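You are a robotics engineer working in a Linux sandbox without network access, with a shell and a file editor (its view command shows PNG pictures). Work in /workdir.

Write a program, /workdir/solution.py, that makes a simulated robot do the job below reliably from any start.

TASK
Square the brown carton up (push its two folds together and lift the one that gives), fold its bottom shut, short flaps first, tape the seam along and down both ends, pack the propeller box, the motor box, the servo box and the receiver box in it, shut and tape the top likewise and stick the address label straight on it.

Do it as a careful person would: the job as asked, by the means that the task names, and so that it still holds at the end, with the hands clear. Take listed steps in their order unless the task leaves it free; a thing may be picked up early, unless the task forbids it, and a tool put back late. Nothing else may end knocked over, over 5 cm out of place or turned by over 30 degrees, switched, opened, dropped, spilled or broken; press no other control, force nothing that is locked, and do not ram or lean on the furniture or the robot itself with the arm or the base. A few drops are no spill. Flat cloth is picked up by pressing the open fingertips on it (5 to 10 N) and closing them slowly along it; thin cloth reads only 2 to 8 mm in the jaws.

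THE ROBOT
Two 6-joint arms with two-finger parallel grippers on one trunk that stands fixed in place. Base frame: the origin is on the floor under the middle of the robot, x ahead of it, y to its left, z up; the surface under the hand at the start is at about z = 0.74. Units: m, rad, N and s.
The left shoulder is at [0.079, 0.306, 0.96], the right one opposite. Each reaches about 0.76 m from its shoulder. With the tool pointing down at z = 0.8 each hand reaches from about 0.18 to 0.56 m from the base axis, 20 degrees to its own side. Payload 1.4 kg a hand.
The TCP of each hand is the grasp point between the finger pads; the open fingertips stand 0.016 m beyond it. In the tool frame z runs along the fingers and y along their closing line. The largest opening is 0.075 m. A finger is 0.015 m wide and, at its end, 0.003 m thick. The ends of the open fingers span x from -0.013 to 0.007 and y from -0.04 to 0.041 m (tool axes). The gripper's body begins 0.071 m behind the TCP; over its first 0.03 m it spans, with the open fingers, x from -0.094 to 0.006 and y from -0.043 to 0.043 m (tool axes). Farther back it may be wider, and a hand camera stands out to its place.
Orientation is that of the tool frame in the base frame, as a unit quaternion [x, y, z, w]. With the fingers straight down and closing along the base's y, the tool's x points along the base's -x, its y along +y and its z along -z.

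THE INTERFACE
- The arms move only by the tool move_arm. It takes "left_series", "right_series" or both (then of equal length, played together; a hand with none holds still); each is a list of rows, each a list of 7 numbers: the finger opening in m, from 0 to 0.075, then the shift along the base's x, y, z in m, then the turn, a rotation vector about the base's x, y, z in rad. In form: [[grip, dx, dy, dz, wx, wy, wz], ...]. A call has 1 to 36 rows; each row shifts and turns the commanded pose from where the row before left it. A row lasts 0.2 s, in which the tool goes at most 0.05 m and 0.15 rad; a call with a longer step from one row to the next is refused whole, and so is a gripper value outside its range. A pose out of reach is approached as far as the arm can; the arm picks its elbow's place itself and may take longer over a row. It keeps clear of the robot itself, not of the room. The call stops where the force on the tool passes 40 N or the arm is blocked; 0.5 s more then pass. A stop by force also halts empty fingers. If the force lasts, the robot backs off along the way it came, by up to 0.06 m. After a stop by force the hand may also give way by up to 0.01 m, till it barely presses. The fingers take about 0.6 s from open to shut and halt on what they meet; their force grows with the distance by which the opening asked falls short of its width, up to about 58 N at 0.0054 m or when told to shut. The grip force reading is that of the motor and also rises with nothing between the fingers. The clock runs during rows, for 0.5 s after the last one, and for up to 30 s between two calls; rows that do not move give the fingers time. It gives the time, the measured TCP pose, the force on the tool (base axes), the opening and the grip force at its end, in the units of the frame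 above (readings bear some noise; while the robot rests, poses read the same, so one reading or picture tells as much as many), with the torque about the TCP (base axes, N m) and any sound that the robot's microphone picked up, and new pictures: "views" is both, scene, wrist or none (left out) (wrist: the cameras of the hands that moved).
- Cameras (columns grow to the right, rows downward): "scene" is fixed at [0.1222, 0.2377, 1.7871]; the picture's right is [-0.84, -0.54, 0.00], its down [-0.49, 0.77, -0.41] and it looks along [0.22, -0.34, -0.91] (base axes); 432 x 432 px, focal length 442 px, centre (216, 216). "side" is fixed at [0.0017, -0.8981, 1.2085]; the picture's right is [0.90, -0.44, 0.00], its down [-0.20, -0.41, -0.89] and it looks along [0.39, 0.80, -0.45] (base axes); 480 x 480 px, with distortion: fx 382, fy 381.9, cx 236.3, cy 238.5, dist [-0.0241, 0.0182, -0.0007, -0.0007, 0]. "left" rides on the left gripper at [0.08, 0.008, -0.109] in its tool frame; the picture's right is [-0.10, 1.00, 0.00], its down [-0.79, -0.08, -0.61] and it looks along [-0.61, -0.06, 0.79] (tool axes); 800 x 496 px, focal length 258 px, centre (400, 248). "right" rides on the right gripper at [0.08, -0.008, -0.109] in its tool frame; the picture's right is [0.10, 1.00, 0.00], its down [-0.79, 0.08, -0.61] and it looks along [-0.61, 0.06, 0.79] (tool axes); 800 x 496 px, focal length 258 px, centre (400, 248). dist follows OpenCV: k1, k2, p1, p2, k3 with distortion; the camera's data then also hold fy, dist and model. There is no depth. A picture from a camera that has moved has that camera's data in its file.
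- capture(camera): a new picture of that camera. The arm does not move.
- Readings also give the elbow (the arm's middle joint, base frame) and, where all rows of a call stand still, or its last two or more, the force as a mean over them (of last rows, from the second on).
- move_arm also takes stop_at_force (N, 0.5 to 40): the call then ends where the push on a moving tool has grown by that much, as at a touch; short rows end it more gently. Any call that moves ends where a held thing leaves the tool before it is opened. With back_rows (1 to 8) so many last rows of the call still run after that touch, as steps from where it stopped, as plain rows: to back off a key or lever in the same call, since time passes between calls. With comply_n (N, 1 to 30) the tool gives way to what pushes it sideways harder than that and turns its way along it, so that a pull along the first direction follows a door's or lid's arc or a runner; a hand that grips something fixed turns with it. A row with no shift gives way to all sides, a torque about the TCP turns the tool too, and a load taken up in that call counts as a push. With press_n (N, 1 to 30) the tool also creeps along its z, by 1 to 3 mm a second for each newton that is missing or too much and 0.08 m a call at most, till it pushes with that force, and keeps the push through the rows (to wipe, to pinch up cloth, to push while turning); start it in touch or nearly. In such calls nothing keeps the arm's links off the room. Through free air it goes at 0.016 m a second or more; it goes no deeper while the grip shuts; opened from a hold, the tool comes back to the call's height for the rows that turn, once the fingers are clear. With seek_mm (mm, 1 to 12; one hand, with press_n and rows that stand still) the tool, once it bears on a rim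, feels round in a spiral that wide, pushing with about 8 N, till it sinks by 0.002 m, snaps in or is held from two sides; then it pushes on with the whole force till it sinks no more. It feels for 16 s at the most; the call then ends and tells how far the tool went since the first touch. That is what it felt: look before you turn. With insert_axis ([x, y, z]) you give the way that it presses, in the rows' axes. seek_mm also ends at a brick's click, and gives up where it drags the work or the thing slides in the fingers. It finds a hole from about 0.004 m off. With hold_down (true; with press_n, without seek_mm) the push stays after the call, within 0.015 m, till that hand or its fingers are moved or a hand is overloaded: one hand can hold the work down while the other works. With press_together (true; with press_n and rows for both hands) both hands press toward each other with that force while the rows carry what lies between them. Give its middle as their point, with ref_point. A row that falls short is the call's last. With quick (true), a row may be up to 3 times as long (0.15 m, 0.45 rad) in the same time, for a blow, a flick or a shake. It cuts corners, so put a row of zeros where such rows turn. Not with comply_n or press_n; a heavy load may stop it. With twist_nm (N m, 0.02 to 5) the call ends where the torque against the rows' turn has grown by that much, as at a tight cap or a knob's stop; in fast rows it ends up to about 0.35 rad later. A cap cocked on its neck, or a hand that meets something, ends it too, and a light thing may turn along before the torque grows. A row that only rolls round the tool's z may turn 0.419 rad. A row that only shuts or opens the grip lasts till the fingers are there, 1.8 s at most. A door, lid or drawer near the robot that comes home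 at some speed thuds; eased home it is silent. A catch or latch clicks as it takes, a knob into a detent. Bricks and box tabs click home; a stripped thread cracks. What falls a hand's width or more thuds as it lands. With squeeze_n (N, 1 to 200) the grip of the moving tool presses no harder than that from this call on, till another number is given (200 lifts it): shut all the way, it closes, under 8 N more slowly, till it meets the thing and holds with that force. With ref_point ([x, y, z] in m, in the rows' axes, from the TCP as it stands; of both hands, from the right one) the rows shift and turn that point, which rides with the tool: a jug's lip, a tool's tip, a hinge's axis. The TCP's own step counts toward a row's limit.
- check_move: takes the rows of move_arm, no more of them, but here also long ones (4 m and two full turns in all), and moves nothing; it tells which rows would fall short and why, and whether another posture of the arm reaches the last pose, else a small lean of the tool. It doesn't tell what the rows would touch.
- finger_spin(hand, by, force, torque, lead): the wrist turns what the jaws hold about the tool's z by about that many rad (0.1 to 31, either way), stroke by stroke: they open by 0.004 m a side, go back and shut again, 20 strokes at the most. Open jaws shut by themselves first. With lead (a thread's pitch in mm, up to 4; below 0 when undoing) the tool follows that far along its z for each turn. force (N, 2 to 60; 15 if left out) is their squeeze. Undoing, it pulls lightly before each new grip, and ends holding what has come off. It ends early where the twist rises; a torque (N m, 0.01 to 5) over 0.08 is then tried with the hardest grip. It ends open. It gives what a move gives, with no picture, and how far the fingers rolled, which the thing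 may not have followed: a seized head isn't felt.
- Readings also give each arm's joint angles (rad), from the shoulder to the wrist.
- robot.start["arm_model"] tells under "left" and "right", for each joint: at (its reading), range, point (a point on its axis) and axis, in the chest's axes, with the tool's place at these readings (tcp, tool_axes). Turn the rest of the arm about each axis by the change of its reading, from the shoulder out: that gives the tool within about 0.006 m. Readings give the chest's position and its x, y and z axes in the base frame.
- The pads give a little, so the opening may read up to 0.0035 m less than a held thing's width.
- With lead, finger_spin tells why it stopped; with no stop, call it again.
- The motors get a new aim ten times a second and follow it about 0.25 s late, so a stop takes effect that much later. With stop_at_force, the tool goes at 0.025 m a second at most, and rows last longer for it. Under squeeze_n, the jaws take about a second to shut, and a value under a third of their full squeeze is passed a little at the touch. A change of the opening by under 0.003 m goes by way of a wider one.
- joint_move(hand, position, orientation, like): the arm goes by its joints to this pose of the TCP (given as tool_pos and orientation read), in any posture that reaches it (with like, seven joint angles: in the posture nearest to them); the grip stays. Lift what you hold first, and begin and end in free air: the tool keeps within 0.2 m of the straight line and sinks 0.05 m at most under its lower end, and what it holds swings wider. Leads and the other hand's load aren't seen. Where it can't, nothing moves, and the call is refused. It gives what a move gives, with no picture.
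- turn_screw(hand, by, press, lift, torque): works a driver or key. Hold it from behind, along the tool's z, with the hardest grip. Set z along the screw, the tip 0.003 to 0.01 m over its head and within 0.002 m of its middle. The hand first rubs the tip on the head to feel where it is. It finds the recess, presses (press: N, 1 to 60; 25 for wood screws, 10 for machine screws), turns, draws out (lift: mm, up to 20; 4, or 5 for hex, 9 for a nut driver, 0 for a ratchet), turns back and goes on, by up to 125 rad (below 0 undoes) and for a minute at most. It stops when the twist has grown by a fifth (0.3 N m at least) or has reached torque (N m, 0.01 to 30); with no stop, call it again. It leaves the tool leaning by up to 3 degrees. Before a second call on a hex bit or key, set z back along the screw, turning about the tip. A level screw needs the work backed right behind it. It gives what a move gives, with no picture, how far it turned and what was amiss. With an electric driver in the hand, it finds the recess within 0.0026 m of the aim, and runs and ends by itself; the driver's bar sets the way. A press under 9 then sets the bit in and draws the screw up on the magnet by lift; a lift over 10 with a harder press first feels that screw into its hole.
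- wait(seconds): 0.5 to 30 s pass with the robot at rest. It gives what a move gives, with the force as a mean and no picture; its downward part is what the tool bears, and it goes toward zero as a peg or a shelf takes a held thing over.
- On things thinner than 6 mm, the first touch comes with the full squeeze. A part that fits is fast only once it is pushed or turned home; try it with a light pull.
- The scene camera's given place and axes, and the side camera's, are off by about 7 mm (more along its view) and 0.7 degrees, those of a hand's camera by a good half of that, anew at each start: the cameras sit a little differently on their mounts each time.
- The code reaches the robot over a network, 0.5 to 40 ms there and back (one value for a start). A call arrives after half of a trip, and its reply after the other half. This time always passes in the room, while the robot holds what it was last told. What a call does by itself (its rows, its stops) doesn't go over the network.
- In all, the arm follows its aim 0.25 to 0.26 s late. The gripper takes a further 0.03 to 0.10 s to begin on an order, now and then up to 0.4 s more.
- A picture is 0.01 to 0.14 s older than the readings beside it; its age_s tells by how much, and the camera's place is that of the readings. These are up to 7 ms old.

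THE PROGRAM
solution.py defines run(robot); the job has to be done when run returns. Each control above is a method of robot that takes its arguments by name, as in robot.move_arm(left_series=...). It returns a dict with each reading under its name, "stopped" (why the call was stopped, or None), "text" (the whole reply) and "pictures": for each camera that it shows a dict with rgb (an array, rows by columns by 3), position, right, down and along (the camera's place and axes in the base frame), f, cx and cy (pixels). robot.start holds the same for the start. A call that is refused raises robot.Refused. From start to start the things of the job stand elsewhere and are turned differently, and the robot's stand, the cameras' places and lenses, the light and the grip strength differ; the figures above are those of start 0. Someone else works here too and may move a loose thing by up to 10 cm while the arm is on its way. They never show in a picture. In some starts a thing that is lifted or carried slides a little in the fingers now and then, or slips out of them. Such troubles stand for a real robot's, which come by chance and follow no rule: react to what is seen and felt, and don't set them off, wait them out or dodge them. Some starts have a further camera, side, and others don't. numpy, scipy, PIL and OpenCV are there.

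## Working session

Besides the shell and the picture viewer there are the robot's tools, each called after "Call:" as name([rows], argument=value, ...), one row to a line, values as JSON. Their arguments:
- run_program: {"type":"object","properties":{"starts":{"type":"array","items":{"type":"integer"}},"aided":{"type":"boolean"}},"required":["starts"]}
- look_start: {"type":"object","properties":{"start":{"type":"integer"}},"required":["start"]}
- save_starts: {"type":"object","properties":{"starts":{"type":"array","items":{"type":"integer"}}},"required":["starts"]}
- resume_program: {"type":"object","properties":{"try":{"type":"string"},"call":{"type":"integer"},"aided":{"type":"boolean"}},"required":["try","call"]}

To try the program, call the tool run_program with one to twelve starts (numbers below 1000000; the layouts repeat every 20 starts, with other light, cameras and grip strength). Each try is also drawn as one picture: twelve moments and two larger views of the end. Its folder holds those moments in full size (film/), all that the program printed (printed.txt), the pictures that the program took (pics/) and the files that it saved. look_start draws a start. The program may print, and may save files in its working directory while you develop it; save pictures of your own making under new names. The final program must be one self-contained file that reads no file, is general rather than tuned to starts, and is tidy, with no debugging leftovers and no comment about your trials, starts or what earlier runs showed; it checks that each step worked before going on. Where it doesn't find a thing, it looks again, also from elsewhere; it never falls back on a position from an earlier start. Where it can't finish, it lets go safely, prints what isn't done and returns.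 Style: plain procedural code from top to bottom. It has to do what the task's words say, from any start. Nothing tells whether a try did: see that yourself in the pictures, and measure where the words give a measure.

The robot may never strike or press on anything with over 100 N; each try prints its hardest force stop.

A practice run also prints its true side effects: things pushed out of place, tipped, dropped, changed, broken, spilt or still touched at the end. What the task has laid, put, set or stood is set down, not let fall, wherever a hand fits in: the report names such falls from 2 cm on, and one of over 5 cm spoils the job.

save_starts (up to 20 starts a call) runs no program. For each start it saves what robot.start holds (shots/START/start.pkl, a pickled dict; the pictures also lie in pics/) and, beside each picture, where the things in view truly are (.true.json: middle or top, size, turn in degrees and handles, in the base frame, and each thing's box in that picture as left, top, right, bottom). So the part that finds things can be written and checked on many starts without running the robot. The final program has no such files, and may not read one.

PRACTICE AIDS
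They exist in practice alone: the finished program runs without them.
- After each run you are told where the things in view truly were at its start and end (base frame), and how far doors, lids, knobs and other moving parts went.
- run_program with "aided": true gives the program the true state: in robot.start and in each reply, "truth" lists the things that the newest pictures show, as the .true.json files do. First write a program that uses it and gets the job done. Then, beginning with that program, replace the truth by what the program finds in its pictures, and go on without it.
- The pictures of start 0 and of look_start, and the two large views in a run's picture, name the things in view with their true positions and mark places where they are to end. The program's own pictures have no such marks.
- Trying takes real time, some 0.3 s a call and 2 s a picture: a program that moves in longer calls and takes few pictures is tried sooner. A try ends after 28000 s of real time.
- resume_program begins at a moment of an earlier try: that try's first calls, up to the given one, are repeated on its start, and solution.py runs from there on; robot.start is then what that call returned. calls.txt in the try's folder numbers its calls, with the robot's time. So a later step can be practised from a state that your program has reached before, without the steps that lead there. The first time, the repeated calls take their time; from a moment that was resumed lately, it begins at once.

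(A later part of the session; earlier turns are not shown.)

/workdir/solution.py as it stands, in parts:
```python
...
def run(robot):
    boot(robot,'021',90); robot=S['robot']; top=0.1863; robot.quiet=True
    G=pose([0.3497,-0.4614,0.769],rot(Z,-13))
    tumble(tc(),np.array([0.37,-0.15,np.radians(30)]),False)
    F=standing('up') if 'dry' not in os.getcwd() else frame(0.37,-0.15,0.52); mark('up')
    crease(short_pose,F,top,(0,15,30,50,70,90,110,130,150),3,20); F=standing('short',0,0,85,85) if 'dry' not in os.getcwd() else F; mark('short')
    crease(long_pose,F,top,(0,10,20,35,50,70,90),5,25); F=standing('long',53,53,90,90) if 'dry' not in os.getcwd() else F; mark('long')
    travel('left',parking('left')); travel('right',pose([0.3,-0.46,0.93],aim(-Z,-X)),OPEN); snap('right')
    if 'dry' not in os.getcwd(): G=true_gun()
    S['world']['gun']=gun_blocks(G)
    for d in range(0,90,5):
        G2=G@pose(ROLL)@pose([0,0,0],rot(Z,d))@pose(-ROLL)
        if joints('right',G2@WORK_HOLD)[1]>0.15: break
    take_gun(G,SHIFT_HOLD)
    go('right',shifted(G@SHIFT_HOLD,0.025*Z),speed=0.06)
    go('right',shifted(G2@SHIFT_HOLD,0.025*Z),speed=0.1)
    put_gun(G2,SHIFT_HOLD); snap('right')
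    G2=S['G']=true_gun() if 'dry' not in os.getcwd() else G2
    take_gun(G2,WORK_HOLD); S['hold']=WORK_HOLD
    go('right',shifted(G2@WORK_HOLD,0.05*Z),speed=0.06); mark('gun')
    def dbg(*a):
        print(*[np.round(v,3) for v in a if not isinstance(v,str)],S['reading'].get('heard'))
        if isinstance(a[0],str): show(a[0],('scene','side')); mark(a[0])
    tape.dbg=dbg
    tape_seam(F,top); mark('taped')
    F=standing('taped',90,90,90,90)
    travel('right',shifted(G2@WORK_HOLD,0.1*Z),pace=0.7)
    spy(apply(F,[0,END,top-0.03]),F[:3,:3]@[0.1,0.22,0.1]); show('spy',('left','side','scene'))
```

```bash
cd /workdir; cat dev/handle.py dev/flaps.py dev/tape.py dev/devtools.py dev/tt.py dev/dry.py
```

```text
from plan import *

END = LONG / 2 + BOARD


def heading(C):
    return np.arctan2(-C[0, 1], C[1, 1])


def clamp_axes(lean, pitch):
    n = rot(Y, pitch) @ Z
    b = np.radians(lean)
    return aim(n * np.sin(b) - Y * np.cos(b), n * np.cos(b) + Y * np.sin(b))


def fingertip(T):
    return apply(T, [-0.0025, 0, 0.016])


def tumble(C, spot, shut):
    """Take the carton by its ends, turn it a quarter turn away from the robot and set it down at spot (x, y, yaw)."""
    start = np.array([*C[:2, 3], heading(C)])
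    R = turn(-start[2] * Z) @ C[:3, :3]
    phi = 90 * round(np.arctan2(R[0, 2], R[2, 2]) / (np.pi / 2))
    corners = cuboid((-0.0885, -END, -0.0545 if shut else -0.136), (0.0885, END, 0.136))
    grasp, push = (0.01 * Z, 13) if shut else (0 * Z, 9)

    def hands(t, lift, off, pitch):
        F, turned = frame(*(start + t * (spot - start))), rot(Y, phi + 90 * t)
        middle = (lift - (corners @ turned[2]).min()) * Z + turned @ grasp
        return (F @ tip(middle + (END + 0.0045 + off) * Y, clamp_axes(33, pitch + 90 * t)),
                tip(apply(F, middle - (END + 0.001 + off) * Y), axes(max(76, np.degrees(heading(F)) + 50), 58, 80)), F[:3, 1])

    pitch = max(range(105, 155, 5), key=lambda p: min(joints("left", hands(t, 0.02, 0, p)[0])[1] for t in (0, 0.3, 0.6, 1)))
    lead = np.zeros((2, 3))

    def carry(steps, force, speed):
        poses = [(bearing("left", shifted(L, lead[0]), -force * a), bearing("right", shifted(R, lead[1]), force * a))
                 for L, R, a in (hands(t, lift, 0, pitch) for t, lift in steps)]
        go_both(*zip(*poses), speed=speed, spin=5 * speed)
        L, R, a = hands(*steps[-1], 0, pitch)
        miss = np.array([fingertip(T) - fingertip(measured(h)) for h, T in zip(HANDS, (L, R))])
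        lead[:] += 0.6 * (miss - np.outer(miss @ a, a))
        return (miss[1] - miss[0]) @ a

    S["world"]["carton"] = [block(C, corners[0], corners[-1])]
    ready = dict(zip(HANDS, hands(0, 0, 0.025, pitch)))
    for hand in HANDS:
        travel(hand, ready[hand], OPEN * (hand == "left"))
    ahead = settle(ready)
    go_both(*[[shifted(T, ahead[h])] for h, T in zip(HANDS, hands(0, 0, -0.003, pitch))], speed=0.04)
    carry([(0, 0)], push, 0.04)
    carry([(0, 0.02)], push, 0.06)
    for part in np.linspace(0, 1, 10)[1:].reshape(3, 3):
        carry([(t, 0.025) for t in part], push, 0.08)
    carry([(1, 0.016)], push, 0.04)
    carry([(1, 0.007)], push, 0.04)
    carry([(1, 0.005)], 0, 0.04)
    go_both(*zip(hands(1, 0.005, 0.03, pitch)[:2]), speed=0.06)
    S["world"]["carton"] = [block(frame(*spot) @ pose(-(corners @ rot(Y, phi + 90)[2]).min() * Z, rot(Y, phi + 90)), corners[0], corners[-1])]
from handle import *


def on_flap(top, n, angle, out, along, off=0):
    """The point over the flap of the wall that faces n, that far out from its hinge, and the flap's outer normal."""
    up, normal = (rot(np.cross(n, Z), angle) @ v for v in (Z, n))
    hinge = n * (WIDE / 2, LONG / 2, 0) + (top - BOARD * abs(n[1])) * Z
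    return hinge + out * up + along * np.abs(np.cross(n, Z)) + (BOARD + 0.004 + off) * normal, normal


def short_pose(hand, F, top, angle, off=0, push=0):
    at = lambda *values: np.interp(angle, [0, 45, 90, 150], values)
    if hand == "left":
        n, along, R = Y, 0, axes(-80, at(60, 45, 35, 22), 0)
    else:
        n, along, R = -Y, -0.01, axes(at(34, 39, 44, 50), at(55, 35, 22, 5), at(80, 50, 20, 0))
    p, normal = on_flap(top, n, angle, at(0.062, 0.062, 0.06, 0.052), along, off)
    return bearing(hand, F @ tip(p, R), -push * F[:3, :3] @ normal)


def long_pose(hand, F, top, angle, off=0, push=0):
    at = lambda *values: np.interp(angle, [0, 45, 90], values)
    if hand == "left":
        n, along, R = X, 0.07, axes(at(-114, -112, -110), at(68, 60, 52), at(-80, -45, -10))
    else:
        n, along, R = -X, 0.06, axes(at(15, 25, 35), at(40, 45, 48), 0)
    p, normal = on_flap(top, n, angle, 0.06, along, off)
    return bearing(hand, F @ tip(p, R), -push * F[:3, :3] @ normal)


def crease(place, F, top, angles, push, seconds):
    """Bend a pair of flaps through these angles, hold them there so that the creases set, and let them come back."""
    ready = {h: place(h, F, top, 0, 0.02) for h in HANDS}
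    for hand in HANDS[::-1]:
        travel(hand, ready[hand], 0)
    settle(ready)
    go_both(*[[place(h, F, top, a, 0, push * min(1, a / 30)) for a in angles] for h in HANDS], speed=0.06)
    S["reading"] = S["robot"].wait(seconds=seconds)
    go_both(*[[place(h, F, top, a) for a in np.linspace(angles[-1], angles[-1] / 3, 5)[1:]] for h in HANDS], speed=0.09)
from flaps import *

ROLL, ROLLER = np.array([0.0325, 0.0096, 0]), np.array([0.138, -0.0525, 0])
SHIFT_HOLD = pose([-0.075, -0.012, -0.003], aim(-Z, -X))
WORK_HOLD = pose([-0.05, -0.012, -0.003], rot(Y, -10) @ aim(-Z, X))
GUN_BALLS = np.array([*[[*(ROLL + rot(Z, a) @ (0.028 * X)), 0.031] for a in range(0, 360, 60)], [*ROLLER, 0.029], [0.1, -0.03, 0, 0.029],
                      [0.07, -0.03, 0, 0.029], [-0.005, -0.025, -0.015, 0.022], [-0.005, 0.003, -0.015, 0.022],
                      *[[h, -0.012, 0, 0.018] for h in (-0.13, -0.1, -0.07, -0.04)]])


def gun_blocks(G):
    return [block(G, (-0.022, -0.045, -0.03), (0.087, 0.064, 0.029)), block(G, (0.06, -0.066, -0.03), (0.152, 0, 0.027)),
            block(G, (-0.146, -0.023, -0.03), (-0.02, -0.001, 0.018))]


def take_gun(G, hold):
    T = G @ hold
    above = shifted(T, 0.06 * Z)
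    travel("right", above, 0.05)
    lead = settle({"right": above})["right"]
    go("right", shifted(T, lead), speed=0.08)
    settle({"right": T})
    go("right", aimed("right"), grip=0, squeeze_n=200)
    del S["world"]["gun"]
    S["load"]["right"] = np.c_[apply(inv(hold), GUN_BALLS[:, :3]), GUN_BALLS[:, 3]]


def put_gun(G, hold):
    T = G @ hold
    above = shifted(T, 0.02 * Z)
    lead = settle({"right": above})["right"]
    go("right", shifted(T, lead - 0.004 * Z), speed=0.04)
    go("right", aimed("right"), aimed("right"), grip=0.05)
    go("right", shifted(T, 0.07 * Z), speed=0.1)
    S["load"]["right"] = np.zeros((0, 4))
    S["world"]["gun"] = gun_blocks(G)


def gun_at(F, y, z, angle):
    """The gun's pose with its roller here in the seam's plane and its handle raised by this angle from the way it goes."""
    R = rot(X, angle) @ np.column_stack([-Y, Z, -X])
    return F @ pose([0, y, z] - R @ ROLLER, R)


def flaps_held(F, top, height, push=0):
    return bearing("left", F @ tip([0, 0.075, top + BOARD + 0.004 + height], axes(-90, 42, 0)), -push * Z)


def carton_held(F, top, height, push=0):
    return bearing("left", F @ tip([0.05, 0.035, top + BOARD + 0.004 + height], axes(-120, 45, -35)), push * (0.15 * F[:3, 1] - Z))


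def press_down(place, F, top, opening, push):
    """Lower the left hand onto the carton's top till it bears on it with this force."""
    above = place(F, top, 0.06)
    travel("left", above, opening)
    lead = settle({"left": above})["left"]
    go("left", *[shifted(place(F, top, h, p), lead) for h, p in ((0.035, 0), (0.015, 4), (0, 5), (0, push))], speed=0.05)


def let_up(place, F, top):
    go("left", place(F, top, 0.01), place(F, top, 0.05), speed=0.1)


def tape_seam(F, top):
    """Roll the tape up the right end, along the seam and down the left end, and cut it."""
    up, hold, lead = top + BOARD, S["hold"], np.zeros(3)
    low = 26 if top > 0.15 else 34
    roller, middle = apply(inv(hold), [ROLLER, ROLL])

    def at(y, z, facing, angle, push, off=0):
        """The aim that presses the roller on this point of the carton, whose normal is tilted to the left by facing."""
        normal = rot(X, -facing) @ Z
        T = gun_at(F, *([y, z] + (0.012 + off) * normal[1:]), angle) @ hold
        T = bearing("right", shifted(T, F[:3, :3] @ lead), 4.5 * Z, middle)
        return bearing("right", T, -push * F[:3, :3] @ normal, roller)

    def roll(*steps, speed=0.04):
        go("right", *[at(*step) for step in steps], speed=speed, spin=0.4)
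        now = apply(inv(F) @ measured("right"), roller)
        lead[0] -= 0.7 * now[0]
        dbg(steps[-1], now, lead)
        return now

    travel("right", at(-END, up - 0.06, -90, 120, 0, 0.04), pace=0.7)
    press_down(flaps_held, F, top, 0.06, 13)
    lead[2] = up - 0.06 - roll((-END, up - 0.06, -90, 120, 0, 0.015))[2]
    roll((-END, up - 0.06, -90, 120, 0, 0.004))
    roll((-END, up - 0.06, -90, 120, 8))
    roll((-END, up - 0.02, -90, 120, 8))
    lead[2] = 0
    roll((-END, up, -75, 115, 8), (-END, up, -45, 107, 8), (-END, up, -10, 98, 8), (-END + 0.02, up, 0, 88, 9))
    roll((-0.07, up, 0, 82, 9))
    roll((-0.04, up, 0, 80, 9))
    let_up(flaps_held, F, top)
    travel("left", parking("left"))
    roll((0.02, up, 0, 60, 9))
    roll((0.08, up, 0, low, 8))
    dbg('top')
    press_down(carton_held, F, top, 0, 18)
    dbg('held')
    roll((END, up, 10, low, 8), (END, up, 45, low, 8), (END, up, 80, low, 8), (END, up - 0.025, 90, low, 8), speed=0.03)
    roll((END, up - 0.065, 90, low, 8), speed=0.03)
    roll((END, up - 0.065, 90, low, 0))
    let_up(carton_held, F, top)
    travel("left", parking("left"))
    roll((END, up - 0.065, 90, 66, 1))
    roll((END, up - 0.04, 90, 66, 0, 0.06), (END, up + 0.06, 90, 70, 0, 0.06), speed=0.1)
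"""Development only: logging wrapper round the robot, checkpoints."""
import pickle, time, os, sys, glob, numpy as np
from core import *
from motion import *
np.set_printoptions(precision=4, suppress=True, linewidth=200)
KNOWN=('t','stops so far','left_','right_','chest','truth','pictures','text','stopped','taken','left joints allow','right joints allow')
class Logged:
    def __init__(s, robot):
        s.r=robot; s.out=open('log.txt','w',buffering=1); s.std=sys.stdout; sys.stdout=s.out; s.start=robot.start; s.Refused=robot.Refused; s.log=[]; s.n=0; s.t0=time.time(); s.quiet=False
    def keep(s,name,kw,r):
        e={k:v for k,v in r.items() if k!='pictures'}
        e['pictures']={c:{k:v for k,v in p.items() if k!='rgb'} for c,p in r.get('pictures',{}).items()}
        if 'truth' in r:
            S['truth']=r['truth']; S.setdefault('known',{}).update({t['name']:t for t in r['truth']})
        with open('log.pkl','ab') as f: pickle.dump((s.n,name,kw,e,{k:v for k,v in S.items() if k not in('robot','reading','truth')}),f)
        for c,p in r.get('pictures',{}).items(): cv2.imwrite(f'p{s.n:03d}_{c}.png',p['rgb'][...,::-1],[cv2.IMWRITE_PNG_COMPRESSION,1])
    def __getattr__(s,name):
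        f=getattr(s.r,name)
        def g(**kw):
            r=f(**kw); s.n+=1; s.keep(name,kw,r)
            if name!='capture':
                extra={k:v for k,v in r.items() if not (k=='t' or k.startswith(KNOWN[1:]))}
                out=f"#{s.n} t={r.get('t')} "
                for h in HANDS:
                    if h+'_series' in kw or kw.get('hand')==h:
                        T=truly(h,as_read(h,r),S['error'][h]); A=aimed(h)
                        out+=f"{h[0].upper()} e={np.round((T[:3,3]-A[:3,3])*1000).astype(int)} a={np.degrees(apart(A,T)[1]):.1f} F={np.round(r[h+'_force']).astype(int)} g={r[h+'_finger_gap']} "
                if r.get('stopped'): out+=' STOP '+str(r['stopped']).replace('the force on the tool ','').replace('stopped in ','').split(';')[0][:90]
                if extra: out+=' '+str(extra)
                if not s.quiet or extra or r.get('stopped'): print(out)
            return r
        return g
def thing(name):
    return S['known'].get(name)
def angles(tag=''):
    if 'truth' not in S: return
    print('   ',tag,' '.join(sorted(''.join(w[0] for w in t['name'].split()[2:4]).upper()+'=%d'%t['now'] for t in S['truth'] if 'now' in t)), [v for k,v in (thing('brown carton') or {}).items() if k in('centre','yaw','tilt')])
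def snap(*cams):
    out=[S['robot'].capture(camera=c) for c in cams if c in S['mount']]
    print('    pics',S['robot'].n,cams)
def mark(tag):
    S['mark']=tag; S['reading']=S['robot'].wait(seconds=0.5)
    print('== MARK',tag,'call',S['robot'].n,'wall %.0f'%(time.time()-S['robot'].t0))
def boot(robot,run=None,call=None):
    """Begin afresh, or pick up S from that call of that run."""
    L=Logged(robot); r=robot.start
    if run:
        with open(sorted(glob.glob(f'/workdir/runs/{run}*'))[0]+'/log.pkl','rb') as f:
            while True:
                e=pickle.load(f)
                if e[0]==call: break
        S.update(e[4]); S.setdefault('place',np.array([0.3827,-0.122,-0.2183])); S.update(robot=L,reading=r); L.n=call
        import plan; S.setdefault('world',{'room':plan.room_blocks(frame0())}); S.setdefault('load',{h:np.zeros((0,4)) for h in HANDS})
        print('resumed; off by',[np.round(np.subtract(r[h+'_tool_pos'],e[3].get(h+'_tool_pos',r[h+'_tool_pos']))*1e3,1) for h in HANDS])
    else: begin(L)
    L.keep('start',{},r)
def st(tag='',cam='scene'):
    snap(cam); c=thing('brown carton'); K=frame0()
    print('      ',tag,'wall',thing('brown carton left wall')['now'],c['centre'],c['yaw'],c['tilt'],*[np.round(apply(inv(K)@measured(h),[-0.0025,0,0.016])*1e3).astype(int) for h in HANDS],' '.join(sorted(''.join(w[0] for w in t['name'].split()[2:4]).upper()+'=%d'%t['now'] for t in S['truth'] if 'flap' in t['name'] and abs(t['now'])>=1)))
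def frame0():
    x,y,yaw=S['place']; return pose([x,y,TABLE],turn(yaw*Z))
def carton_from(truth):
    """True carton pose: origin at the walls' middle, x to the front wall, y to the left wall, z to the top."""
    A,B=[],[]; W={'front':(0.08675,0),'back':(-0.08675,0),'left':(0,0.12175),'right':(0,-0.12175)}
    for t in truth:
        w=t['name'].split()
        if w[:2]!=['brown','carton']: continue
        if len(w)==2: A.append((0.08675,0,0)); B.append(t['centre'])
        elif w[-1]=='wall': A.append((*W[w[2]],0)); B.append(t['centre'])
        elif w[-1]=='flap': A.append((*W[w[2]],(1 if w[3]=='top' else -1)*(0.0505 if w[2] in('front','back') else 0.047))); B.append(t['pivot'])
    A,B=np.array(A,float),np.array(B,float)
    R=Rotation.align_vectors(B-B.mean(0),A-A.mean(0))[0].as_matrix()
    return pose(B.mean(0)-R@A.mean(0),R)
def flaps_of(truth):
    return ' '.join(sorted(''.join(w[0] for w in t['name'].split()[2:4]).upper()+'=%.0f'%t['now'] for t in truth if 'now' in t and t['name'].startswith('brown') and (abs(t['now'])>=1.5) and ('wall' not in t['name'] or abs(t['now']-90)>1.5)))
def tc(tag='',cams=('scene',)):
    snap(*cams); C=carton_from(S['truth'])
    yaw=np.arctan2(-C[0,1],C[1,1]); R=turn(-yaw*Z)@C[:3,:3]
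    print('      ',tag,'at',np.round(C[:3,3]-[0,0,TABLE],3),'yaw %.1f phi %.1f side %.1f'%(np.degrees(yaw),np.degrees(np.arctan2(R[0,2],R[2,2]))%360,np.degrees(np.arcsin(R[2,1]))),flaps_of(S['truth']))
    return C
def true_gun():
    t=thing('red tape gun'); return pose(t['centre'],rot(Z,t['yaw']))
from devtools import *
from tape import *
P=apply(inv(WORK_HOLD),ROLLER); r=0.012
def roller(): return apply(inv(S['F'])@measured('right'),P)
def show(tag,cams=('side',)):
    tc(tag,cams); g=[t for t in S['truth'] if 'gun' in t['name']]
    G=measured('right')@inv(WORK_HOLD)
    print('        roller',(roller()*1e3).round(),'true-meas',g and (S['F'][:3,:3].T@(g[0]['centre']-G[:3,3])*1e3).round(),'M',np.round(S['F'][:3,:3].T@S['reading']['right_moment'],2))
def at(y,z,a,fy=0,fz=0,x=0):
    F=S['F']; T=shifted(gun_at(F,y,z,a),x*F[:3,0])@WORK_HOLD
    W=bearing('right',T,4.5*Z,apply(inv(WORK_HOLD),[0.03,0,0]))
    return bearing('right',W,F[:3,:3]@[0,fy,fz],P)
def spy(point,d):
    best=None
    for roll in range(0,360,15):
        T=pose(point+d,aim(-d,Y)@rot(Z,roll)@rot(X,-15))@inv(S['mount']['left']); q,room=joints('left',T)
        c=gauge('left')(*balls('left',q,0.075)).min()
        sc=min(room,0.15)+min(c,0.06)*5
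        if best is None or sc>best[0]: best=(sc,T)
    print('spy',best[0]); travel('left',best[1],0.075)
"""dry.py RUN CALL: run solution.py against a robot that tracks perfectly and sees nothing new."""
import sys,os,pickle,glob,runpy
sys.path.insert(0,'/workdir/dev')
from devtools import *
run,call=sys.argv[1],int(sys.argv[2])
last={};truth=None
with open(sorted(glob.glob(f'/workdir/runs/{run}*'))[0]+'/log.pkl','rb') as f:
    while True:
        e=pickle.load(f); last.update({k:v for k,v in e[3].items() if k!='pictures'})
        if e[0]==call: break
class Fake:
    Refused=ValueError
    def __init__(s):
        s.start=dict(last,pictures={},stopped=None,text=''); s.T={h:e[4]['sent'][h] for h in HANDS}; s.r=dict(s.start); s.r.pop('heard',None); s.r.pop('arm_model',None)
    def move_arm(s,**kw):
        for h in HANDS:
            for row in kw.get(h+'_series',[]):
                s.T[h]=pose(s.T[h][:3,3]+row[1:4],turn(row[4:])@s.T[h][:3,:3]); s.r[h+'_finger_gap']=row[0]
            s.r[h+'_tool_pos']=list(s.T[h][:3,3]); s.r[h+'_orientation']=list(Rotation.from_matrix(s.T[h][:3,:3]).as_quat())
        s.r['t']=round(s.r['t']+0.5+0.2*max(len(kw.get(h+'_series',[])) for h in HANDS),1)
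        return dict(s.r)
    def wait(s,seconds): return dict(s.r)
    def capture(s,camera): return dict(pictures={},truth=last['truth'])
os.makedirs('/workdir/tmp/dry',exist_ok=True); os.chdir('/workdir/tmp/dry')
if os.path.exists('log.pkl'): os.remove('log.pkl')
out=sys.stdout
try:
    runpy.run_path('/workdir/solution.py')['run'](Fake()); print('dry run ok, t =',S['reading']['t'],file=out)
except BaseException:
    import traceback; sys.stdout.flush(); print(open("log.txt").read()[-600:],file=out); print(traceback.format_exc()[-900:].replace("np.float64",""),file=out); sys.exit(1)
```

```bash
cd /workdir; sed -i "s/else frame(0.37,-0.15,0.52); mark('up')/else frame(0.37,-0.15,0.52); S['F']=F; mark('up')/" solution.py; python3 dev/dry.py 021 90; cat dev/L dev/V; cat dev/survey.py dev/fit.py dev/cam.py dev/body.py
```

```text
MARK held call 156 wall 4
[ 0.124  0.165 90.    26.     8.   ] [-0.025  0.086  0.212] [0.022 0.    0.   ] None
[ 0.124  0.125 90.    26.     8.   ] [-0.008  0.086  0.171] [0.027 0.    0.   ] None
[ 0.124  0.125 90.    26.     0.   ] [0.026 0.129 0.139] [0.008 0.    0.   ] None
[ 0.124  0.125 90.    66.     1.   ] [0.016 0.124 0.138] [-0.003  0.     0.   ] None
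[ 0.124  0.25  90.    70.     0.     0.06 ] [0.006 0.196 0.262] [-0.007  0.     0.   ] None
== MARK taped call 164 wall 5
    pics 165 ('scene',)
       taped at [ 0.384 -0.153  0.089] yaw -13.4 phi 90.1 side 0.5 
spy 0.1453006908305216

Traceback (most recent call last):
  File "/workdir/dev/dry.py", line 28, in <module>
    runpy.run_path('/workdir/solution.py')['run'](Fake()); print('dry run ok, t =',S['reading']['t'],file=out)
    ~~~~~~~~~~~~~~~~~~~~~~~~~~~~~~~~~~~~~~~~~~~~~^^^^^^^^
  File "/workdir/solution.py", line 33, in run
    spy(apply(F,[0,END,top-0.03]),F[:3,:3]@[0.1,0.22,0.1]); show('spy',('left','side','scene'))
    ~~~^^^^^^^^^^^^^^^^^^^^^^^^^^^^^^^^^^^^^^^^^^^^^^^^^^^
  File "/workdir/dev/tt.py", line 20, in spy
    print('spy',best[0]); travel('left',best[1],0.075)
                          ~~~~~~^^^^^^^^^^^^^^^^^^^^^^
  File "/workdir/dev/plan.py", line 90, in travel
    raise Trouble(f"the {hand} hand finds no free way")
motion.Trouble: the left hand finds no free way

#!/bin/bash
d=$(ls -d /workdir/runs/${1:-*}* | tail -1); grep -v "^left True\|^right True\|^    pics" $d/log.txt | cut -c1-260
#!/bin/bash
cd /workdir; dev/L; python3 dev/mont.py L "$@" 2>&1 | tail -1
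from fit import *
from motion import *

BEAM = cuboid((-0.07, -0.44, 0.79), (0.158, 0.44, 0.862))
POST = barrel((-0.047, 0, 0.86), (-0.047, 0, 1.7), 0.03)
TIPS = np.array([[0.005, -0.039, 0.015], [0.005, 0.039, 0.015]])


def frame(x, y, yaw, z=TABLE):
    return pose([x, y, z], turn(yaw * Z))


def look(camera):
    """A new picture with its corrected camera pose, its colour measures and a mask of the robot."""
    return seen(camera, S["robot"].capture(camera=camera)["pictures"][camera])


def seen(camera, picture):
    view = view_of(picture)
    view["camera"] = camera
    view["T"] = measured(camera) @ S["mount"][camera] if camera in HANDS else S["mount"][camera]
    prepare(view, S["grey"].get(camera))
    others = [p for h in HANDS if h != camera for p in arm_parts(h, measured(h), gap(h))]
    view["hidden"] = paint(view, others + [BEAM, POST], 16 if camera in HANDS else 5)
    if camera in HANDS:
        view["read"] = as_read(camera)
        view["hidden"] |= paint(view, [apply(measured(camera), p) for p in hand_parts(camera, gap(camera))[:6]], 14)
    return view


def flat_faces():
    """The upper layer of the flat carton. Its middle is the origin, y points to the left fold, x to the top flaps."""
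    left, slot = (LONG + WIDE) / 2 + 0.0016, (LONG - WIDE) / 2

    def quad(y0, y1, x0, x1):
        return [[x, y, np.interp(y, [slot, left], [0.0135, 0.007])] for x, y in ((x0, y0), (x0, y1), (x1, y1), (x1, y0))]

    faces = [quad(slot, left, -0.047, 0.047), quad(-left, slot, -HIGH / 2, HIGH / 2)]
    for s in (-1, 1):
        faces += [quad(slot + 0.0033, left - 0.0037, s * 0.047, s * 0.1358), quad(0.0037 - left, slot - 0.0033, s * HIGH / 2, s * 0.1358)]
    return np.array(faces)


def table_map(view, image, height, step=0.005):
    """The picture laid out on a level plane: its values, where they are known, and the places of the cells."""
    cells = np.dstack([*np.meshgrid(np.arange(-0.05, 0.9, step), np.arange(-0.85, 0.5, step), indexing="ij")])
    cells = np.dstack([cells, np.full(cells.shape[:2], height)])
    px = project(view, cells)
    known = ((cells - view["T"][:3, 3]) @ view["T"][:3, 2] > 0.03) & ((px > 1) & (px < np.array(image.shape[1::-1]) - 2)).all(-1)
    return sample(image, px), known & (sample(view["hidden"], px) == 0), cells


def match_flat(view, near=None):
    """The place (x, y, yaw) where the flat carton's outline best covers the brown of a picture, and how well."""
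    like, known, cells = table_map(view, view["card"][..., 1], TABLE + 0.01)
    vote = ((2 * like - 1) * known).astype(np.float32)
    allowed = (cells[..., 0] > 0.15) & (cells[..., 0] < 0.7) & (np.abs(cells[..., 1]) < 0.5)
    if near is not None:
        allowed &= np.linalg.norm(cells[..., :2] - near[:2], axis=-1) < 0.13
    grid = np.dstack(np.meshgrid(*[np.arange(-58, 59) * 0.005] * 2, indexing="ij"))
    best = (-np.inf,)
    for yaw in np.radians(np.arange(-45, 46, 3)) if near is None else near[2] + np.radians(np.arange(-15, 16, 3)):
        beyond = (np.abs(grid @ turn(yaw * Z)[:2, :2]) - [0.1358, 0.205]).max(-1)
        kernel = np.where(beyond < 0, np.where(beyond > -0.025, 1, 0.3), np.where(beyond < 0.025, -1, 0)).astype(np.float32)
        score = np.where(allowed, cv2.filter2D(vote, -1, kernel / np.abs(kernel).sum(), borderType=cv2.BORDER_CONSTANT), -1)
        k = np.unravel_index(score.argmax(), score.shape)
        if score[k] > best[0]:
            best = (score[k], np.array([*cells[k][:2], yaw]))
    return best[1], best[0]


def find_flat(view):
    place, score = match_flat(view)
    place, _, tally = fit_outline(lambda x: (apply(frame(*x), flat_faces()), [view["T"]]), place, [0.02, 0.02, 0.1], [view], (6, 4, 3, 2))
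    return place, score, tally[0]


def sweep(hand, q0, q1, pace=1):
    """The rows that take the arm from one set of joint angles to another."""
    fine = [links(hand, q0 + s * (q1 - q0))[-1] for s in np.linspace(0, 1, 13)]
    n = int(np.ceil(12 * max(max(d / 0.046, a / 0.14) for d, a in map(apart, fine, fine[1:])) / pace)) or 1
    return [links(hand, q0 + s * (q1 - q0))[-1] for s in np.arange(1, n + 1) / n]


def parking(hand):
    return pose([0.27, 0.42 if hand == "left" else -0.5, 0.98], aim([0.15, 0, -1], -X))


def viewpoints(hand, K, count):
    """Joint angles, as unlike as may be, from which the hand's camera sees the flat carton at K, with free ways between them."""
    def roomy(T):
        P = np.vstack(arm_parts(hand, T, OPEN)[:-2])
        return (P[:, 2].min() > 0.845 and apply(inv(K), P)[:, 0].max() < 0.24 and np.maximum(P[:, 0] - 0.19, P[:, 2] - 0.9).min() > 0
                and np.hypot(P[:, 0] + 0.047, P[:, 1]).min() > 0.14 and (P[:, 1].max() < 0.24 if hand == "right" else P[:, 1].min() > -0.32))

    chance, pool = np.random.default_rng(0), []
    for _ in range(2500):
        d = chance.uniform([-0.25, -0.33, 0.19], [0.15, 0.33, 0.42])
        R = aim(-d, Y) @ rot(Z, chance.uniform(0, 360)) @ rot(X, chance.uniform(-30, 0)) @ rot(Y, chance.uniform(-25, 25))
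        T = pose(K[:3, 3] + d, R) @ inv(S["mount"][hand])
        q, room = joints(hand, T)
        if np.linalg.norm(d) < 0.45 and room > 0.12 and roomy(T):
            pool.append(q)
    home = joints(hand, parking(hand))[0]
    pool, chosen = np.array(pool), []
    while len(chosen) < count and len(pool):
        spread = np.min([np.linalg.norm((pool - q) * [2, 2, 2, 1, 1.3, 0.5], axis=1) for q in chosen or [home]], 0)
        k = spread.argmax() if chosen else spread.argmin()
        if all(roomy(links(hand, q + s * (pool[k] - q))[-1]) for q in chosen + [home] for s in (0.3, 0.7)):
            chosen.append(pool[k])
        pool = np.delete(pool, k, 0)
    order = [home]
    while chosen:
        order.append(chosen.pop(np.argmin([np.abs(q - order[-1]).max() for q in chosen])))
    return order[1:]


def sight(view, place):
    """The camera's pose relative to the flat carton, with its covariance, or None if the outline does not fit."""
    faces = flat_faces()
    T = inv(frame(*match_flat(view, place)[0])) @ view["T"]
    wide = view["camera"] in HANDS
    x, C, tally = fit_outline(lambda x: (faces, [T @ nudge(x)]), np.zeros(6), [0.03] * 3 + [0.1 if wide else 0.03] * 3, [view],
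                              (24, 18, 12, 8, 5, 3, 3, 2) if wide else (4, 3, 2, 2))
    if tally[0, 1] > max(30, 0.6 * tally[0, 0]):
        return view["camera"], view.get("read"), T @ nudge(x), C


def fingertips(hand, views):
    """Where the corners of the open fingertips show in the hand's camera, or None."""
    red = np.percentile([v["rgb"][..., 0] for v in views], 75, axis=0).astype(np.float32)
    tips = []
    for u, v in project(views[0], TIPS, S["mount"][hand]):
        x0, y0 = int(u) - 28, int(v) - 32
        patch = cv2.resize(red[y0:y0 + 64, x0:x0 + 56], None, fx=4, fy=4, interpolation=cv2.INTER_CUBIC)
        dark, light = np.percentile(patch[-40:], 15), np.median(patch[:40])
        if light < 1.8 * dark:
            return None
        labels = cv2.connectedComponents((patch < 0.45 * dark + 0.55 * light).astype(np.uint8))[1]
        ys, xs = np.nonzero(labels == np.bincount(labels[-1][labels[-1] > 0]).argmax())
        if ys.min() < 8:
            return None
        tips.append([x0 + (xs[ys < ys.min() + 8].mean() + 0.5) / 4 - 0.5, y0 + ys.min() / 4 - 0.5])
    return views[0], np.array(tips)


def calibrate(sightings, tips, place, mounts):
    """Fit the arms' errors, the cameras' mounts and the carton's place to the sightings."""
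    cameras = (*HANDS, "scene")
    spread = np.r_[[0.1, 0.1, 0.3], [0.015, 0.015, 0.02, 0.045, 0.03, 0.05, 0.005, 0.005, 0.005] * 2,
                   ([0.004] * 3 + [0.007] * 3) * 2, [0.008] * 3 + [0.012] * 3]
    slack = np.diag([0.0012] * 3 + [0.005] * 3) ** 2
    whiten = [np.linalg.inv(np.linalg.cholesky(C + slack * (c in HANDS))) for c, _, _, C in sightings]
    middle = {h: pose([0.33, BASE[h][1] / 2, 0.87], aim(-Z, -X)) for h in HANDS}

    def split(y):
        x = y * spread
        error = {h: np.r_[e[:6], e[6:] + (middle[h] - truly(h, middle[h], e))[:3, 3] + e[6:]] for h, e in zip(HANDS, x[3:21].reshape(2, 9))}
        return place + x[:3], error, {c: mounts[c] @ nudge(n) for c, n in zip(cameras, x[21:].reshape(3, 6))}

    def misses(y):
        at, error, mount = split(y)
        out = []
        for (c, read, T, _), W in zip(sightings, whiten):
            D = inv(frame(*at) @ T) @ (truly(c, read, error[c]) @ mount[c] if c in HANDS else mount[c])
            out.append(W @ np.r_[D[:3, 3], rotvec(D[:3, :3])])
        out += [(project(t[0], TIPS, mount[h]) - t[1]).ravel() / 1.2 for h, t in tips.items() if t]
        return np.concatenate(out + [y])

    y = np.zeros(len(spread))
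    for step in range(4):
        r = misses(y)
        if step < 2:
            J = np.column_stack([(misses(y + 1e-3 * e) - r) / 1e-3 for e in np.eye(len(y))])
        misfit = np.sqrt((r[:6 * len(sightings)].reshape(-1, 6) ** 2).mean(1))
        weight = np.ones(len(r))
        weight[:6 * len(sightings)] = np.repeat(1 / np.sqrt(1 + (step > 0) * (misfit / 2) ** 4), 6)
        y -= np.linalg.lstsq(J * weight[:, None], r * weight, rcond=None)[0]
    at, S["error"], mount = split(y)
    S["mount"].update(mount)
    return at, misfit


def survey(count=8):
    """Look at the flat carton from many sides to learn how the arms and cameras truly stand. Gives the carton's place."""
    mounts = dict(S["mount"])
    go_both([parking("left")], [parking("right")], {h: OPEN for h in HANDS})
    scene = look("scene")
    S["grey"]["scene"] = scene["grey"]
    guess = place = find_flat(scene)[0]
    sightings, tips = [s for s in [sight(scene, place)] if s], {}
    for hand in HANDS:
        views = []
        for q in viewpoints(hand, frame(*place), count):
            play({hand: sweep(hand, joints(hand, aimed(hand))[0], q)})
            views.append(look(hand))
            found = sight(views[-1], place)
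            if found:
                sightings.append(found)
                place, misfit = calibrate(sightings, tips, guess, mounts)
            print(hand, bool(found), place, np.round(misfit, 1))
        S["grey"][hand] = np.median([v["grey"] for v in views], 0)
        tips[hand] = fingertips(hand, views)
        play({hand: sweep(hand, joints(hand, aimed(hand))[0], joints(hand, parking(hand))[0])})
    place, misfit = calibrate(sightings, tips, guess, mounts)
    print(place, np.round(misfit, 1), {h: t and t[1] for h, t in tips.items()})
    for c in mounts:
        D = inv(mounts[c]) @ S["mount"][c]
        print(c, np.round(S["error"].get(c, 0) * np.r_[[57.3] * 6, [1e3] * 3], 1), np.round(D[:3, 3] * 1e3, 1), np.round(np.degrees(rotvec(D[:3, :3])), 2))
    return place
from body import *

LONG, WIDE, HIGH, BOARD, FLAP = 0.24, 0.17, 0.101, 0.0035, 0.085


def prepare(view, grey=None):
    """Add white-balanced colour measures to a view. grey is the table's colour in this camera."""
    rgb = cv2.GaussianBlur(view["rgb"].astype(np.float32), (0, 0), 0.6)
    if grey is None:
        spots = np.array([[x, y, TABLE] for x in np.arange(0.22, 0.62, 0.01) for y in np.arange(-0.5, 0.2, 0.01)])
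        spots = spots[(spots - view["T"][:3, 3]) @ view["T"][:3, 2] > 0.03]
        px = project(view, spots)
        px = px[((px > 0) & (px < np.array(rgb.shape[1::-1]) - 1)).all(1)]
        c = sample(rgb, px) + 1
        warm = np.log(c[:, 0] / c[:, 2])
        c = c[(c[:, 1] > 0.8 * np.median(c[:, 1])) & (np.abs(np.log(c[:, 0] * c[:, 2] / c[:, 1] ** 2)) < 0.2) & (warm > -0.1)]
        warm = np.log(c[:, 0] / c[:, 2])
        grey = np.median(c[warm < np.percentile(warm, 10) + 0.15], 0)
    view["grey"] = grey
    view["lin"] = lin = (rgb / grey).astype(np.float32)
    log = np.log(lin + 0.03)
    view["u"], view["w"] = u, w = log[..., 0] - log[..., 1], log[..., 1] - log[..., 2]
    warm = lin[..., 0] - lin[..., 2]
    view["card"] = np.dstack([warm, ramp(u, 0.08, 0.16) * ramp(w, 0.08, 0.18) * ramp(w - u, -0.25, -0.1) * ramp(w - 2 * u, 0.45, 0.25) * ramp(warm, 0.1, 0.2)])
    return view


def ramp(x, a, b):
    return np.clip((x - a) / (b - a), 0, 1).astype(np.float32)


def rim_samples(view, T, faces, hidden, step=7):
    """Points on the outline of these quadrilaterals as seen from T: face, corner, and part of the way to the next."""
    scale = 3
    px = project(view, faces, T)
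    front = (((faces - T[:3, 3]) @ T[:3, 2]) > 0.01).all(1)
    h, w = hidden.shape
    cover = np.zeros((h * scale, w * scale), np.uint8)
    for face, quad, whole in zip(faces, px, front):
        if not whole:
            fine = np.linspace(face, np.roll(face, -1, 0), 30).reshape(-1, 3)
            quad = project(view, fine[(fine - T[:3, 3]) @ T[:3, 2] > 0.01], T)
        if len(quad) > 2:
            cv2.fillConvexPoly(cover, cv2.convexHull(((quad + 0.5) * scale).astype(np.int32)), 1)
    picks = []
    for i, face in enumerate(faces):
        for k in range(4):
            n = int(np.clip(np.linalg.norm(px[i, k] - px[i, (k + 1) % 4]) / step, 2, 60))
            picks += [(i, k, t) for t in (np.arange(n) + 0.5) / n]
    picks = np.array(picks)
    i, k = picks[:, 0].astype(int), picks[:, 1].astype(int)
    P = rim_points(faces, picks)
    p = project(view, P, T)
    along = project(view, P + 1e-3 * (faces[i, (k + 1) % 4] - faces[i, k]), T) - p
    normal = along[:, ::-1] * [1, -1] / (np.linalg.norm(along, axis=1, keepdims=True) + 1e-12)
    inward = project(view, P + 1e-2 * (faces[i].mean(1) - P), T) - p
    normal *= np.where((normal * inward).sum(1) > 0, -1, 1)[:, None]
    ok = ((P - T[:3, 3]) @ T[:3, 2] > 0.02) & ((p > 3) & (p < [w - 4, h - 4])).all(1)
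    ok &= sample(cover, (p + 1.5 * normal + 0.5) * scale) == 0
    ok &= sample(cover, (p - 2 * normal + 0.5) * scale) == 1
    ok &= sample(hidden, p) == 0
    return picks[ok], p[ok], normal[ok]


def rim_points(faces, picks):
    i, k, t = picks[:, 0].astype(int), picks[:, 1].astype(int), picks[:, 2:]
    return faces[i, k] * (1 - t) + faces[i, (k + 1) % 4] * t


def find_rim(image, hidden, p, normal, reach):
    """Where, along each normal, the thing ends. image holds a colour contrast and how like the thing each pixel is."""
    d = np.arange(-reach - 3, reach + 3.01, 0.5)
    px = p[:, None] + d[:, None] * normal[:, None]
    level, like = np.moveaxis(sample(image, px), -1, 0)
    blind = (sample(hidden, px) > 0) | ((px < 1) | (px > np.array(hidden.shape[::-1]) - 2)).any(-1)
    n = len(d) - 12
    inside = sum(level[:, j:j + n] for j in (1, 2, 3, 4)) / 4
    outside = sum(level[:, j:j + n] for j in (8, 9, 10, 11)) / 4
    score = (inside - outside) / (np.abs(inside) + 0.1) * like[:, 2:2 + n] * ~(blind[:, :n] | blind[:, 12:])
    best = (score * np.exp(-0.5 * (d[6:-6] / reach) ** 2)).argmax(1)
    rows = np.arange(len(p))[:, None]
    near = best[:, None] + np.arange(2, 11)
    slope = np.maximum(level[rows, near - 1] - level[rows, near + 1], 0) ** 2 + 1e-9
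    return (slope * d[near]).sum(1) / slope.sum(1), ramp(score[rows[:, 0], best], 0.2, 0.45)


def fit_outline(scene, x, spread, views, reaches, key="card"):
    """Fit x so that the faces of scene(x) = (faces, camera poses) have the outline that the views show.

    Returns x, its covariance, and for each view the rim points expected and those found where expected."""
    start, x, spread = np.array(x, float), np.array(x, float), np.array(spread, float)
    for reach in reaches:
        faces, cameras = scene(x)
        found = []
        for view, T in zip(views, cameras):
            picks, p, normal = rim_samples(view, T, faces, view["hidden"])
            shift, weight = find_rim(view[key], view["hidden"], p, normal, reach) if len(p) else (np.zeros(0),) * 2
            found.append((picks, p + shift[:, None] * normal, normal, weight))

        def misses(x):
            faces, cameras = scene(x)
            return [((project(v, rim_points(faces, f[0]), T) - f[1]) * f[2]).sum(1) for v, T, f in zip(views, cameras, found)]

        weight = np.concatenate([f[3] for f in found])
        now = np.concatenate(misses(x))
        J = np.column_stack([(np.concatenate(misses(x + 1e-3 * e)) - now) / 1e-3 for e in np.diag(spread)])
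        step = np.zeros(len(x))
        for scale in (reach / 2, reach / 3, reach / 4, reach / 4):
            w = weight / (1 + ((now + J @ step) / scale) ** 2) ** 2 / max(1, reach / 4) ** 2
            H = J.T @ (w[:, None] * J) + np.eye(len(x))
            step = -np.linalg.solve(H, J.T @ (w * now) + (x - start) / spread)
        x = x + step * spread
    tally = np.array([(len(m), ((np.abs(m) < 1.5) & (f[3] > 0.3)).sum()) for m, f in zip(misses(x), found)])
    return x, np.linalg.inv(H) * np.outer(spread, spread), tally


def nudge(x):
    return pose(x[:3], turn(x[3:6]))
from core import *


def view_of(picture):
    """A picture with its camera's pose as a matrix."""
    R = np.column_stack([picture["right"], picture["down"], picture["along"]])
    u, _, vt = np.linalg.svd(R)
    return dict(rgb=picture["rgb"], T=pose(picture["position"], u @ vt), f=picture["f"], fy=picture.get("fy", picture["f"]),
                c=np.array([picture["cx"], picture["cy"]]) - 0.5, dist=picture.get("dist"))


def project(view, points, T=None):
    T = view["T"] if T is None else T
    p = (np.asarray(points, float) - T[:3, 3]) @ T[:3, :3]
    n = p[..., :2] / np.maximum(p[..., 2:], 0.005)
    if view["dist"] is not None:
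        r2 = np.minimum((n ** 2).sum(-1, keepdims=True), 2)
        n = n * (1 + view["dist"][0] * r2 + view["dist"][1] * r2 * r2)
    return n * [view["f"], view["fy"]] + view["c"]


def on_plane(view, pixels, height):
    n = (np.asarray(pixels, float) - view["c"]) / [view["f"], view["fy"]]
    rays = np.concatenate([n, np.ones(n.shape[:-1] + (1,))], -1) @ view["T"][:3, :3].T
    return view["T"][:3, 3] + rays * ((height - view["T"][2, 3]) / np.minimum(rays[..., 2:], -1e-3))


def sample(image, pixels):
    p = np.asarray(pixels, np.float32)
    flat = p.reshape(-1, p.shape[-2], 2) if p.ndim > 2 else p[None]
    out = cv2.remap(image, flat[..., 0], flat[..., 1], cv2.INTER_LINEAR, borderMode=cv2.BORDER_REPLICATE)
    return out.reshape(p.shape[:-1] + image.shape[2:])
from cam import *


def cuboid(lo, hi):
    return np.array([[x, y, z] for x in (lo[0], hi[0]) for y in (lo[1], hi[1]) for z in (lo[2], hi[2])], float)


def barrel(a, b, radius, n=8):
    R = aim(np.subtract(b, a), [0.31, 0.52, 0.79])
    ring = radius * np.array([np.cos(t) * R[:, 0] + np.sin(t) * R[:, 1] for t in np.arange(n) * 2 * np.pi / n])
    return np.vstack([ring + a, ring + b])


def hand_parts(hand, opening):
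    """Convex pieces of a hand, as corner points in the tool frame."""
    parts = []
    for s in (-1, 1):
        g = opening / 2
        parts.append(np.array([[x, s * (g + y), z] for x, y, z in (
            (0.006, 0, 0.016), (-0.011, 0, 0.016), (0.006, 0.003, 0.016), (-0.011, 0.003, 0.016), (0.006, 0.008, -0.008),
            (0.006, 0, -0.06), (0.006, 0.022, -0.06), (-0.05, 0, -0.045), (-0.05, 0.022, -0.06), (-0.05, 0, -0.06))]))
        parts.append(cuboid((-0.094, s * (g - 0.015), -0.067), (0.006, s * (g + 0.022), -0.056)))
    parts.append(cuboid((-0.078, -0.043, -0.093), (-0.011, 0.043, -0.064)))
    parts.append(barrel((-0.0445, 0, -0.09), (-0.0445, 0, -0.2), 0.031))
    y = 0.008 if hand == "left" else -0.008
    parts.append(barrel((0.083, y, -0.112), (0.1, y, -0.134), 0.018))
    parts.append(barrel((0.09, y, -0.125), (-0.02, 0, -0.14), 0.006, 4))
    return parts


def arm_parts(hand, T, opening):
    """Convex pieces of a whole arm in the base frame, for this tool pose."""
    q = joints(hand, T)[0]
    shoulder, elbow, first, second, _ = links(hand, q)
    across = turn(q[0] * Z) @ Y
    out = -np.cross(across, unit(second - first))
    bent = elbow + 0.06 * np.cross(unit(first - elbow), across)
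    return [apply(T, p) for p in hand_parts(hand, opening)] + [
        barrel(second + 0.03 * out, second + 0.078 * out, 0.033), barrel(first, second + 0.04 * out - 0.03 * unit(second - first), 0.03),
        barrel(first - 0.035 * across, first + 0.035 * across, 0.035), barrel(first, bent, 0.038),
        barrel(elbow, bent, 0.05), barrel(shoulder, elbow, 0.042)]


def paint(view, parts, grow=0, T=None):
    """The picture's mask of these convex pieces."""
    T = view["T"] if T is None else T
    mask = np.zeros(view["rgb"].shape[:2], np.uint8)
    for part in parts:
        part = part[(part - T[:3, 3]) @ T[:3, 2] > 0.015]
        if len(part) > 2:
            cv2.fillConvexPoly(mask, cv2.convexHull(np.clip(project(view, part, T), -4000, 4000).round().astype(np.int32)), 1)
    return cv2.dilate(mask, cv2.getStructuringElement(cv2.MORPH_ELLIPSE, (2 * grow + 1,) * 2)) if grow else mask
```

Call:
resume_program(try="021_start2", call=90, aided=true)

```text
start 2: the program crashed; ended at 190 s after 24 calls; force stops 1, the hardest at 42 N; side effects: parcel front bottom is still touched; picture: runs/044_start2/film.png
truly, at the start (base frame, m): brown carton middle [0.401, -0.038, 0.742], turned -103.0 degrees; propeller box middle [0.577, -0.165, 0.757], turned -105.0 degrees; brown carton inside top [0.357, -0.029, 0.828], turned -103.0 degrees; motor box middle [0.305, 0.18, 0.76], turned 82.0 degrees; servo box middle [0.456, 0.267, 0.758], turned -66.0 degrees; receiver box middle [0.465, 0.155, 0.753], turned 115.0 degrees; address label middle [0.581, 0.193, 0.815], turned -103.0 degrees; brown carton back bottom flap middle [0.272, -0.184, 0.752], turned to 0.0 degrees (shut 90.0, open 0.0); brown carton back wall middle [0.364, -0.204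, 0.752], turned to 178.0 degrees (shut 90.0, open 0.0); brown carton front bottom flap middle [0.309, -0.018, 0.742], turned to 0.0 degrees (shut 90.0, open 0.0); brown carton right bottom flap middle [0.268, -0.219, 0.745], turned to -0.0 degrees (shut 90.0, open 0.0); brown carton left bottom flap middle [0.321, 0.016, 0.749], turned to 0.0 degrees (shut 90.0, open 0.0); brown carton right wall middle [0.356, -0.239, 0.745], turned to 2.0 degrees (shut 90.0, open 0.0); brown carton left wall middle [0.409, -0.004, 0.749], turned to 2.0 degrees (shut 90.0, open 0.0); brown carton back top flap middle [0.455, -0.225, 0.752], turned to 0.0 degrees (shut 90.0, open 0.0); brown carton front top flap middle [0.493, -0.059, 0.742], turned to 0.0 degrees (shut 90.0, open 0.0)
truly, at the end (base frame, m): brown carton middle [0.417, -0.215, 0.871], turned 47.0 degrees; propeller box middle [0.621, -0.165, 0.757], turned -93.0 degrees; brown carton inside top [0.351, -0.155, 0.91], turned 47.0 degrees; motor box middle [0.305, 0.18, 0.76], turned 82.0 degrees; servo box middle [0.456, 0.267, 0.758], turned -66.0 degrees; receiver box middle [0.465, 0.155, 0.753], turned 115.0 degrees; address label middle [0.581, 0.193, 0.815], turned -103.0 degrees; brown carton front bottom flap middle [0.411, -0.213, 0.964], turned to 0.6 degrees (shut 90.0, open 0.0); brown carton left bottom flap middle [0.337, -0.215, 0.956], turned to 0.7 degrees (shut 90.0, open 0.0); brown carton back bottom flap middle [0.429, -0.042, 0.962], turned to -0.6 degrees (shut 90.0, open 0.0); brown carton left wall middle [0.342, -0.217, 0.866], turned to 36.2 degrees (shut 90.0, open 0.0); brown carton back wall middle [0.435, -0.044, 0.869], turned to 143.8 degrees (shut 90.0, open 0.0); brown carton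 right bottom flap middle [0.503, -0.041, 0.963], turned to 1.2 degrees (shut 90.0, open 0.0); brown carton front top flap middle [0.406, -0.202, 0.782], turned to 31.6 degrees (shut 90.0, open 0.0); brown carton right wall middle [0.51, -0.042, 0.873], turned to 36.2 degrees (shut 90.0, open 0.0); brown carton back top flap middle [0.423, -0.029, 0.781], turned to -33.7 degrees (shut 90.0, open 0.0)
truly, parts that move: brown carton back bottom flap turns from 90 (shut) to 0 (open) degrees: 0 at the start, -10.8 to 0 on the way, -0.6 at the end; brown carton back wall turns from 90 (shut) to 0 (open) degrees: 178 at the start, 45 to 178 on the way, 143.8 at the end; brown carton front bottom flap turns from 90 (shut) to 0 (open) degrees: 0 at the start, -2.4 to 0.6 on the way, 0.6 at the end; brown carton right bottom flap turns from 90 (shut) to 0 (open) degrees: -0 at the start, -0 to 6.8 on the way, 1.2 at the end; brown carton left bottom flap turns from 90 (shut) to 0 (open) degrees: 0 at the start, 0 to 2.6 on the way, 0.7 at the end; brown carton right wall turns from 90 (shut) to 0 (open) degrees: 2 at the start, 2 to 135 on the way, 36.2 at the end; brown carton left wall turns from 90 (shut) to 0 (open) degrees: 2 at the start, 2 to 135 on the way, 36.2 at the end; brown carton back top flap turns from 90 (shut) to 0 (open) degrees: 0 at the start, -60.5 to 0 on the way, -33.7 at the end
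Traceback (most recent call last):
  File "solution.py", line 12, in run
    crease(long_pose,F,top,(0,10,20,35,50,70,90),5,25); F=standing('long',53,53,90,90) if 'dry' not in os.getcwd() else F; mark('long')
    ~~~~~~^^^^^^^^^^^^^^^^^^^^^^^^^^^^^^^^^^^^^^^^^^^^
  File "/workdir/dev/flaps.py", line 35, in crease
    travel(hand, ready[hand], 0)
    ~~~~~~^^^^^^^^^^^^^^^^^^^^^^
  File "/workdir/dev/plan.py", line 90, in travel
    raise Trouble(f"the {hand} hand finds no free way")
motion.Trouble: the right hand finds no free way
```

```bash
cd /workdir; dev/V 4 400 all
```

```text
resumed; off by [array([0. , 0.4, 0.1]), array([-0.1,  0.1,  0. ])]
        at [ 0.384 -0.153  0.089] yaw -13.4 phi 90.1 side 0.5 
       up at [ 0.388 -0.134  0.136] yaw 38.5 phi 180.1 side -0.0 BW=120 LW=60 RW=60
== MARK up call 106 wall 42
       short at [ 0.426 -0.13   0.13 ] yaw 113.9 phi 182.2 side -2.7 BT=-34 BW=144 FT=32 LW=36 RW=36
== MARK short call 114 wall 104
(1600, 400)
```

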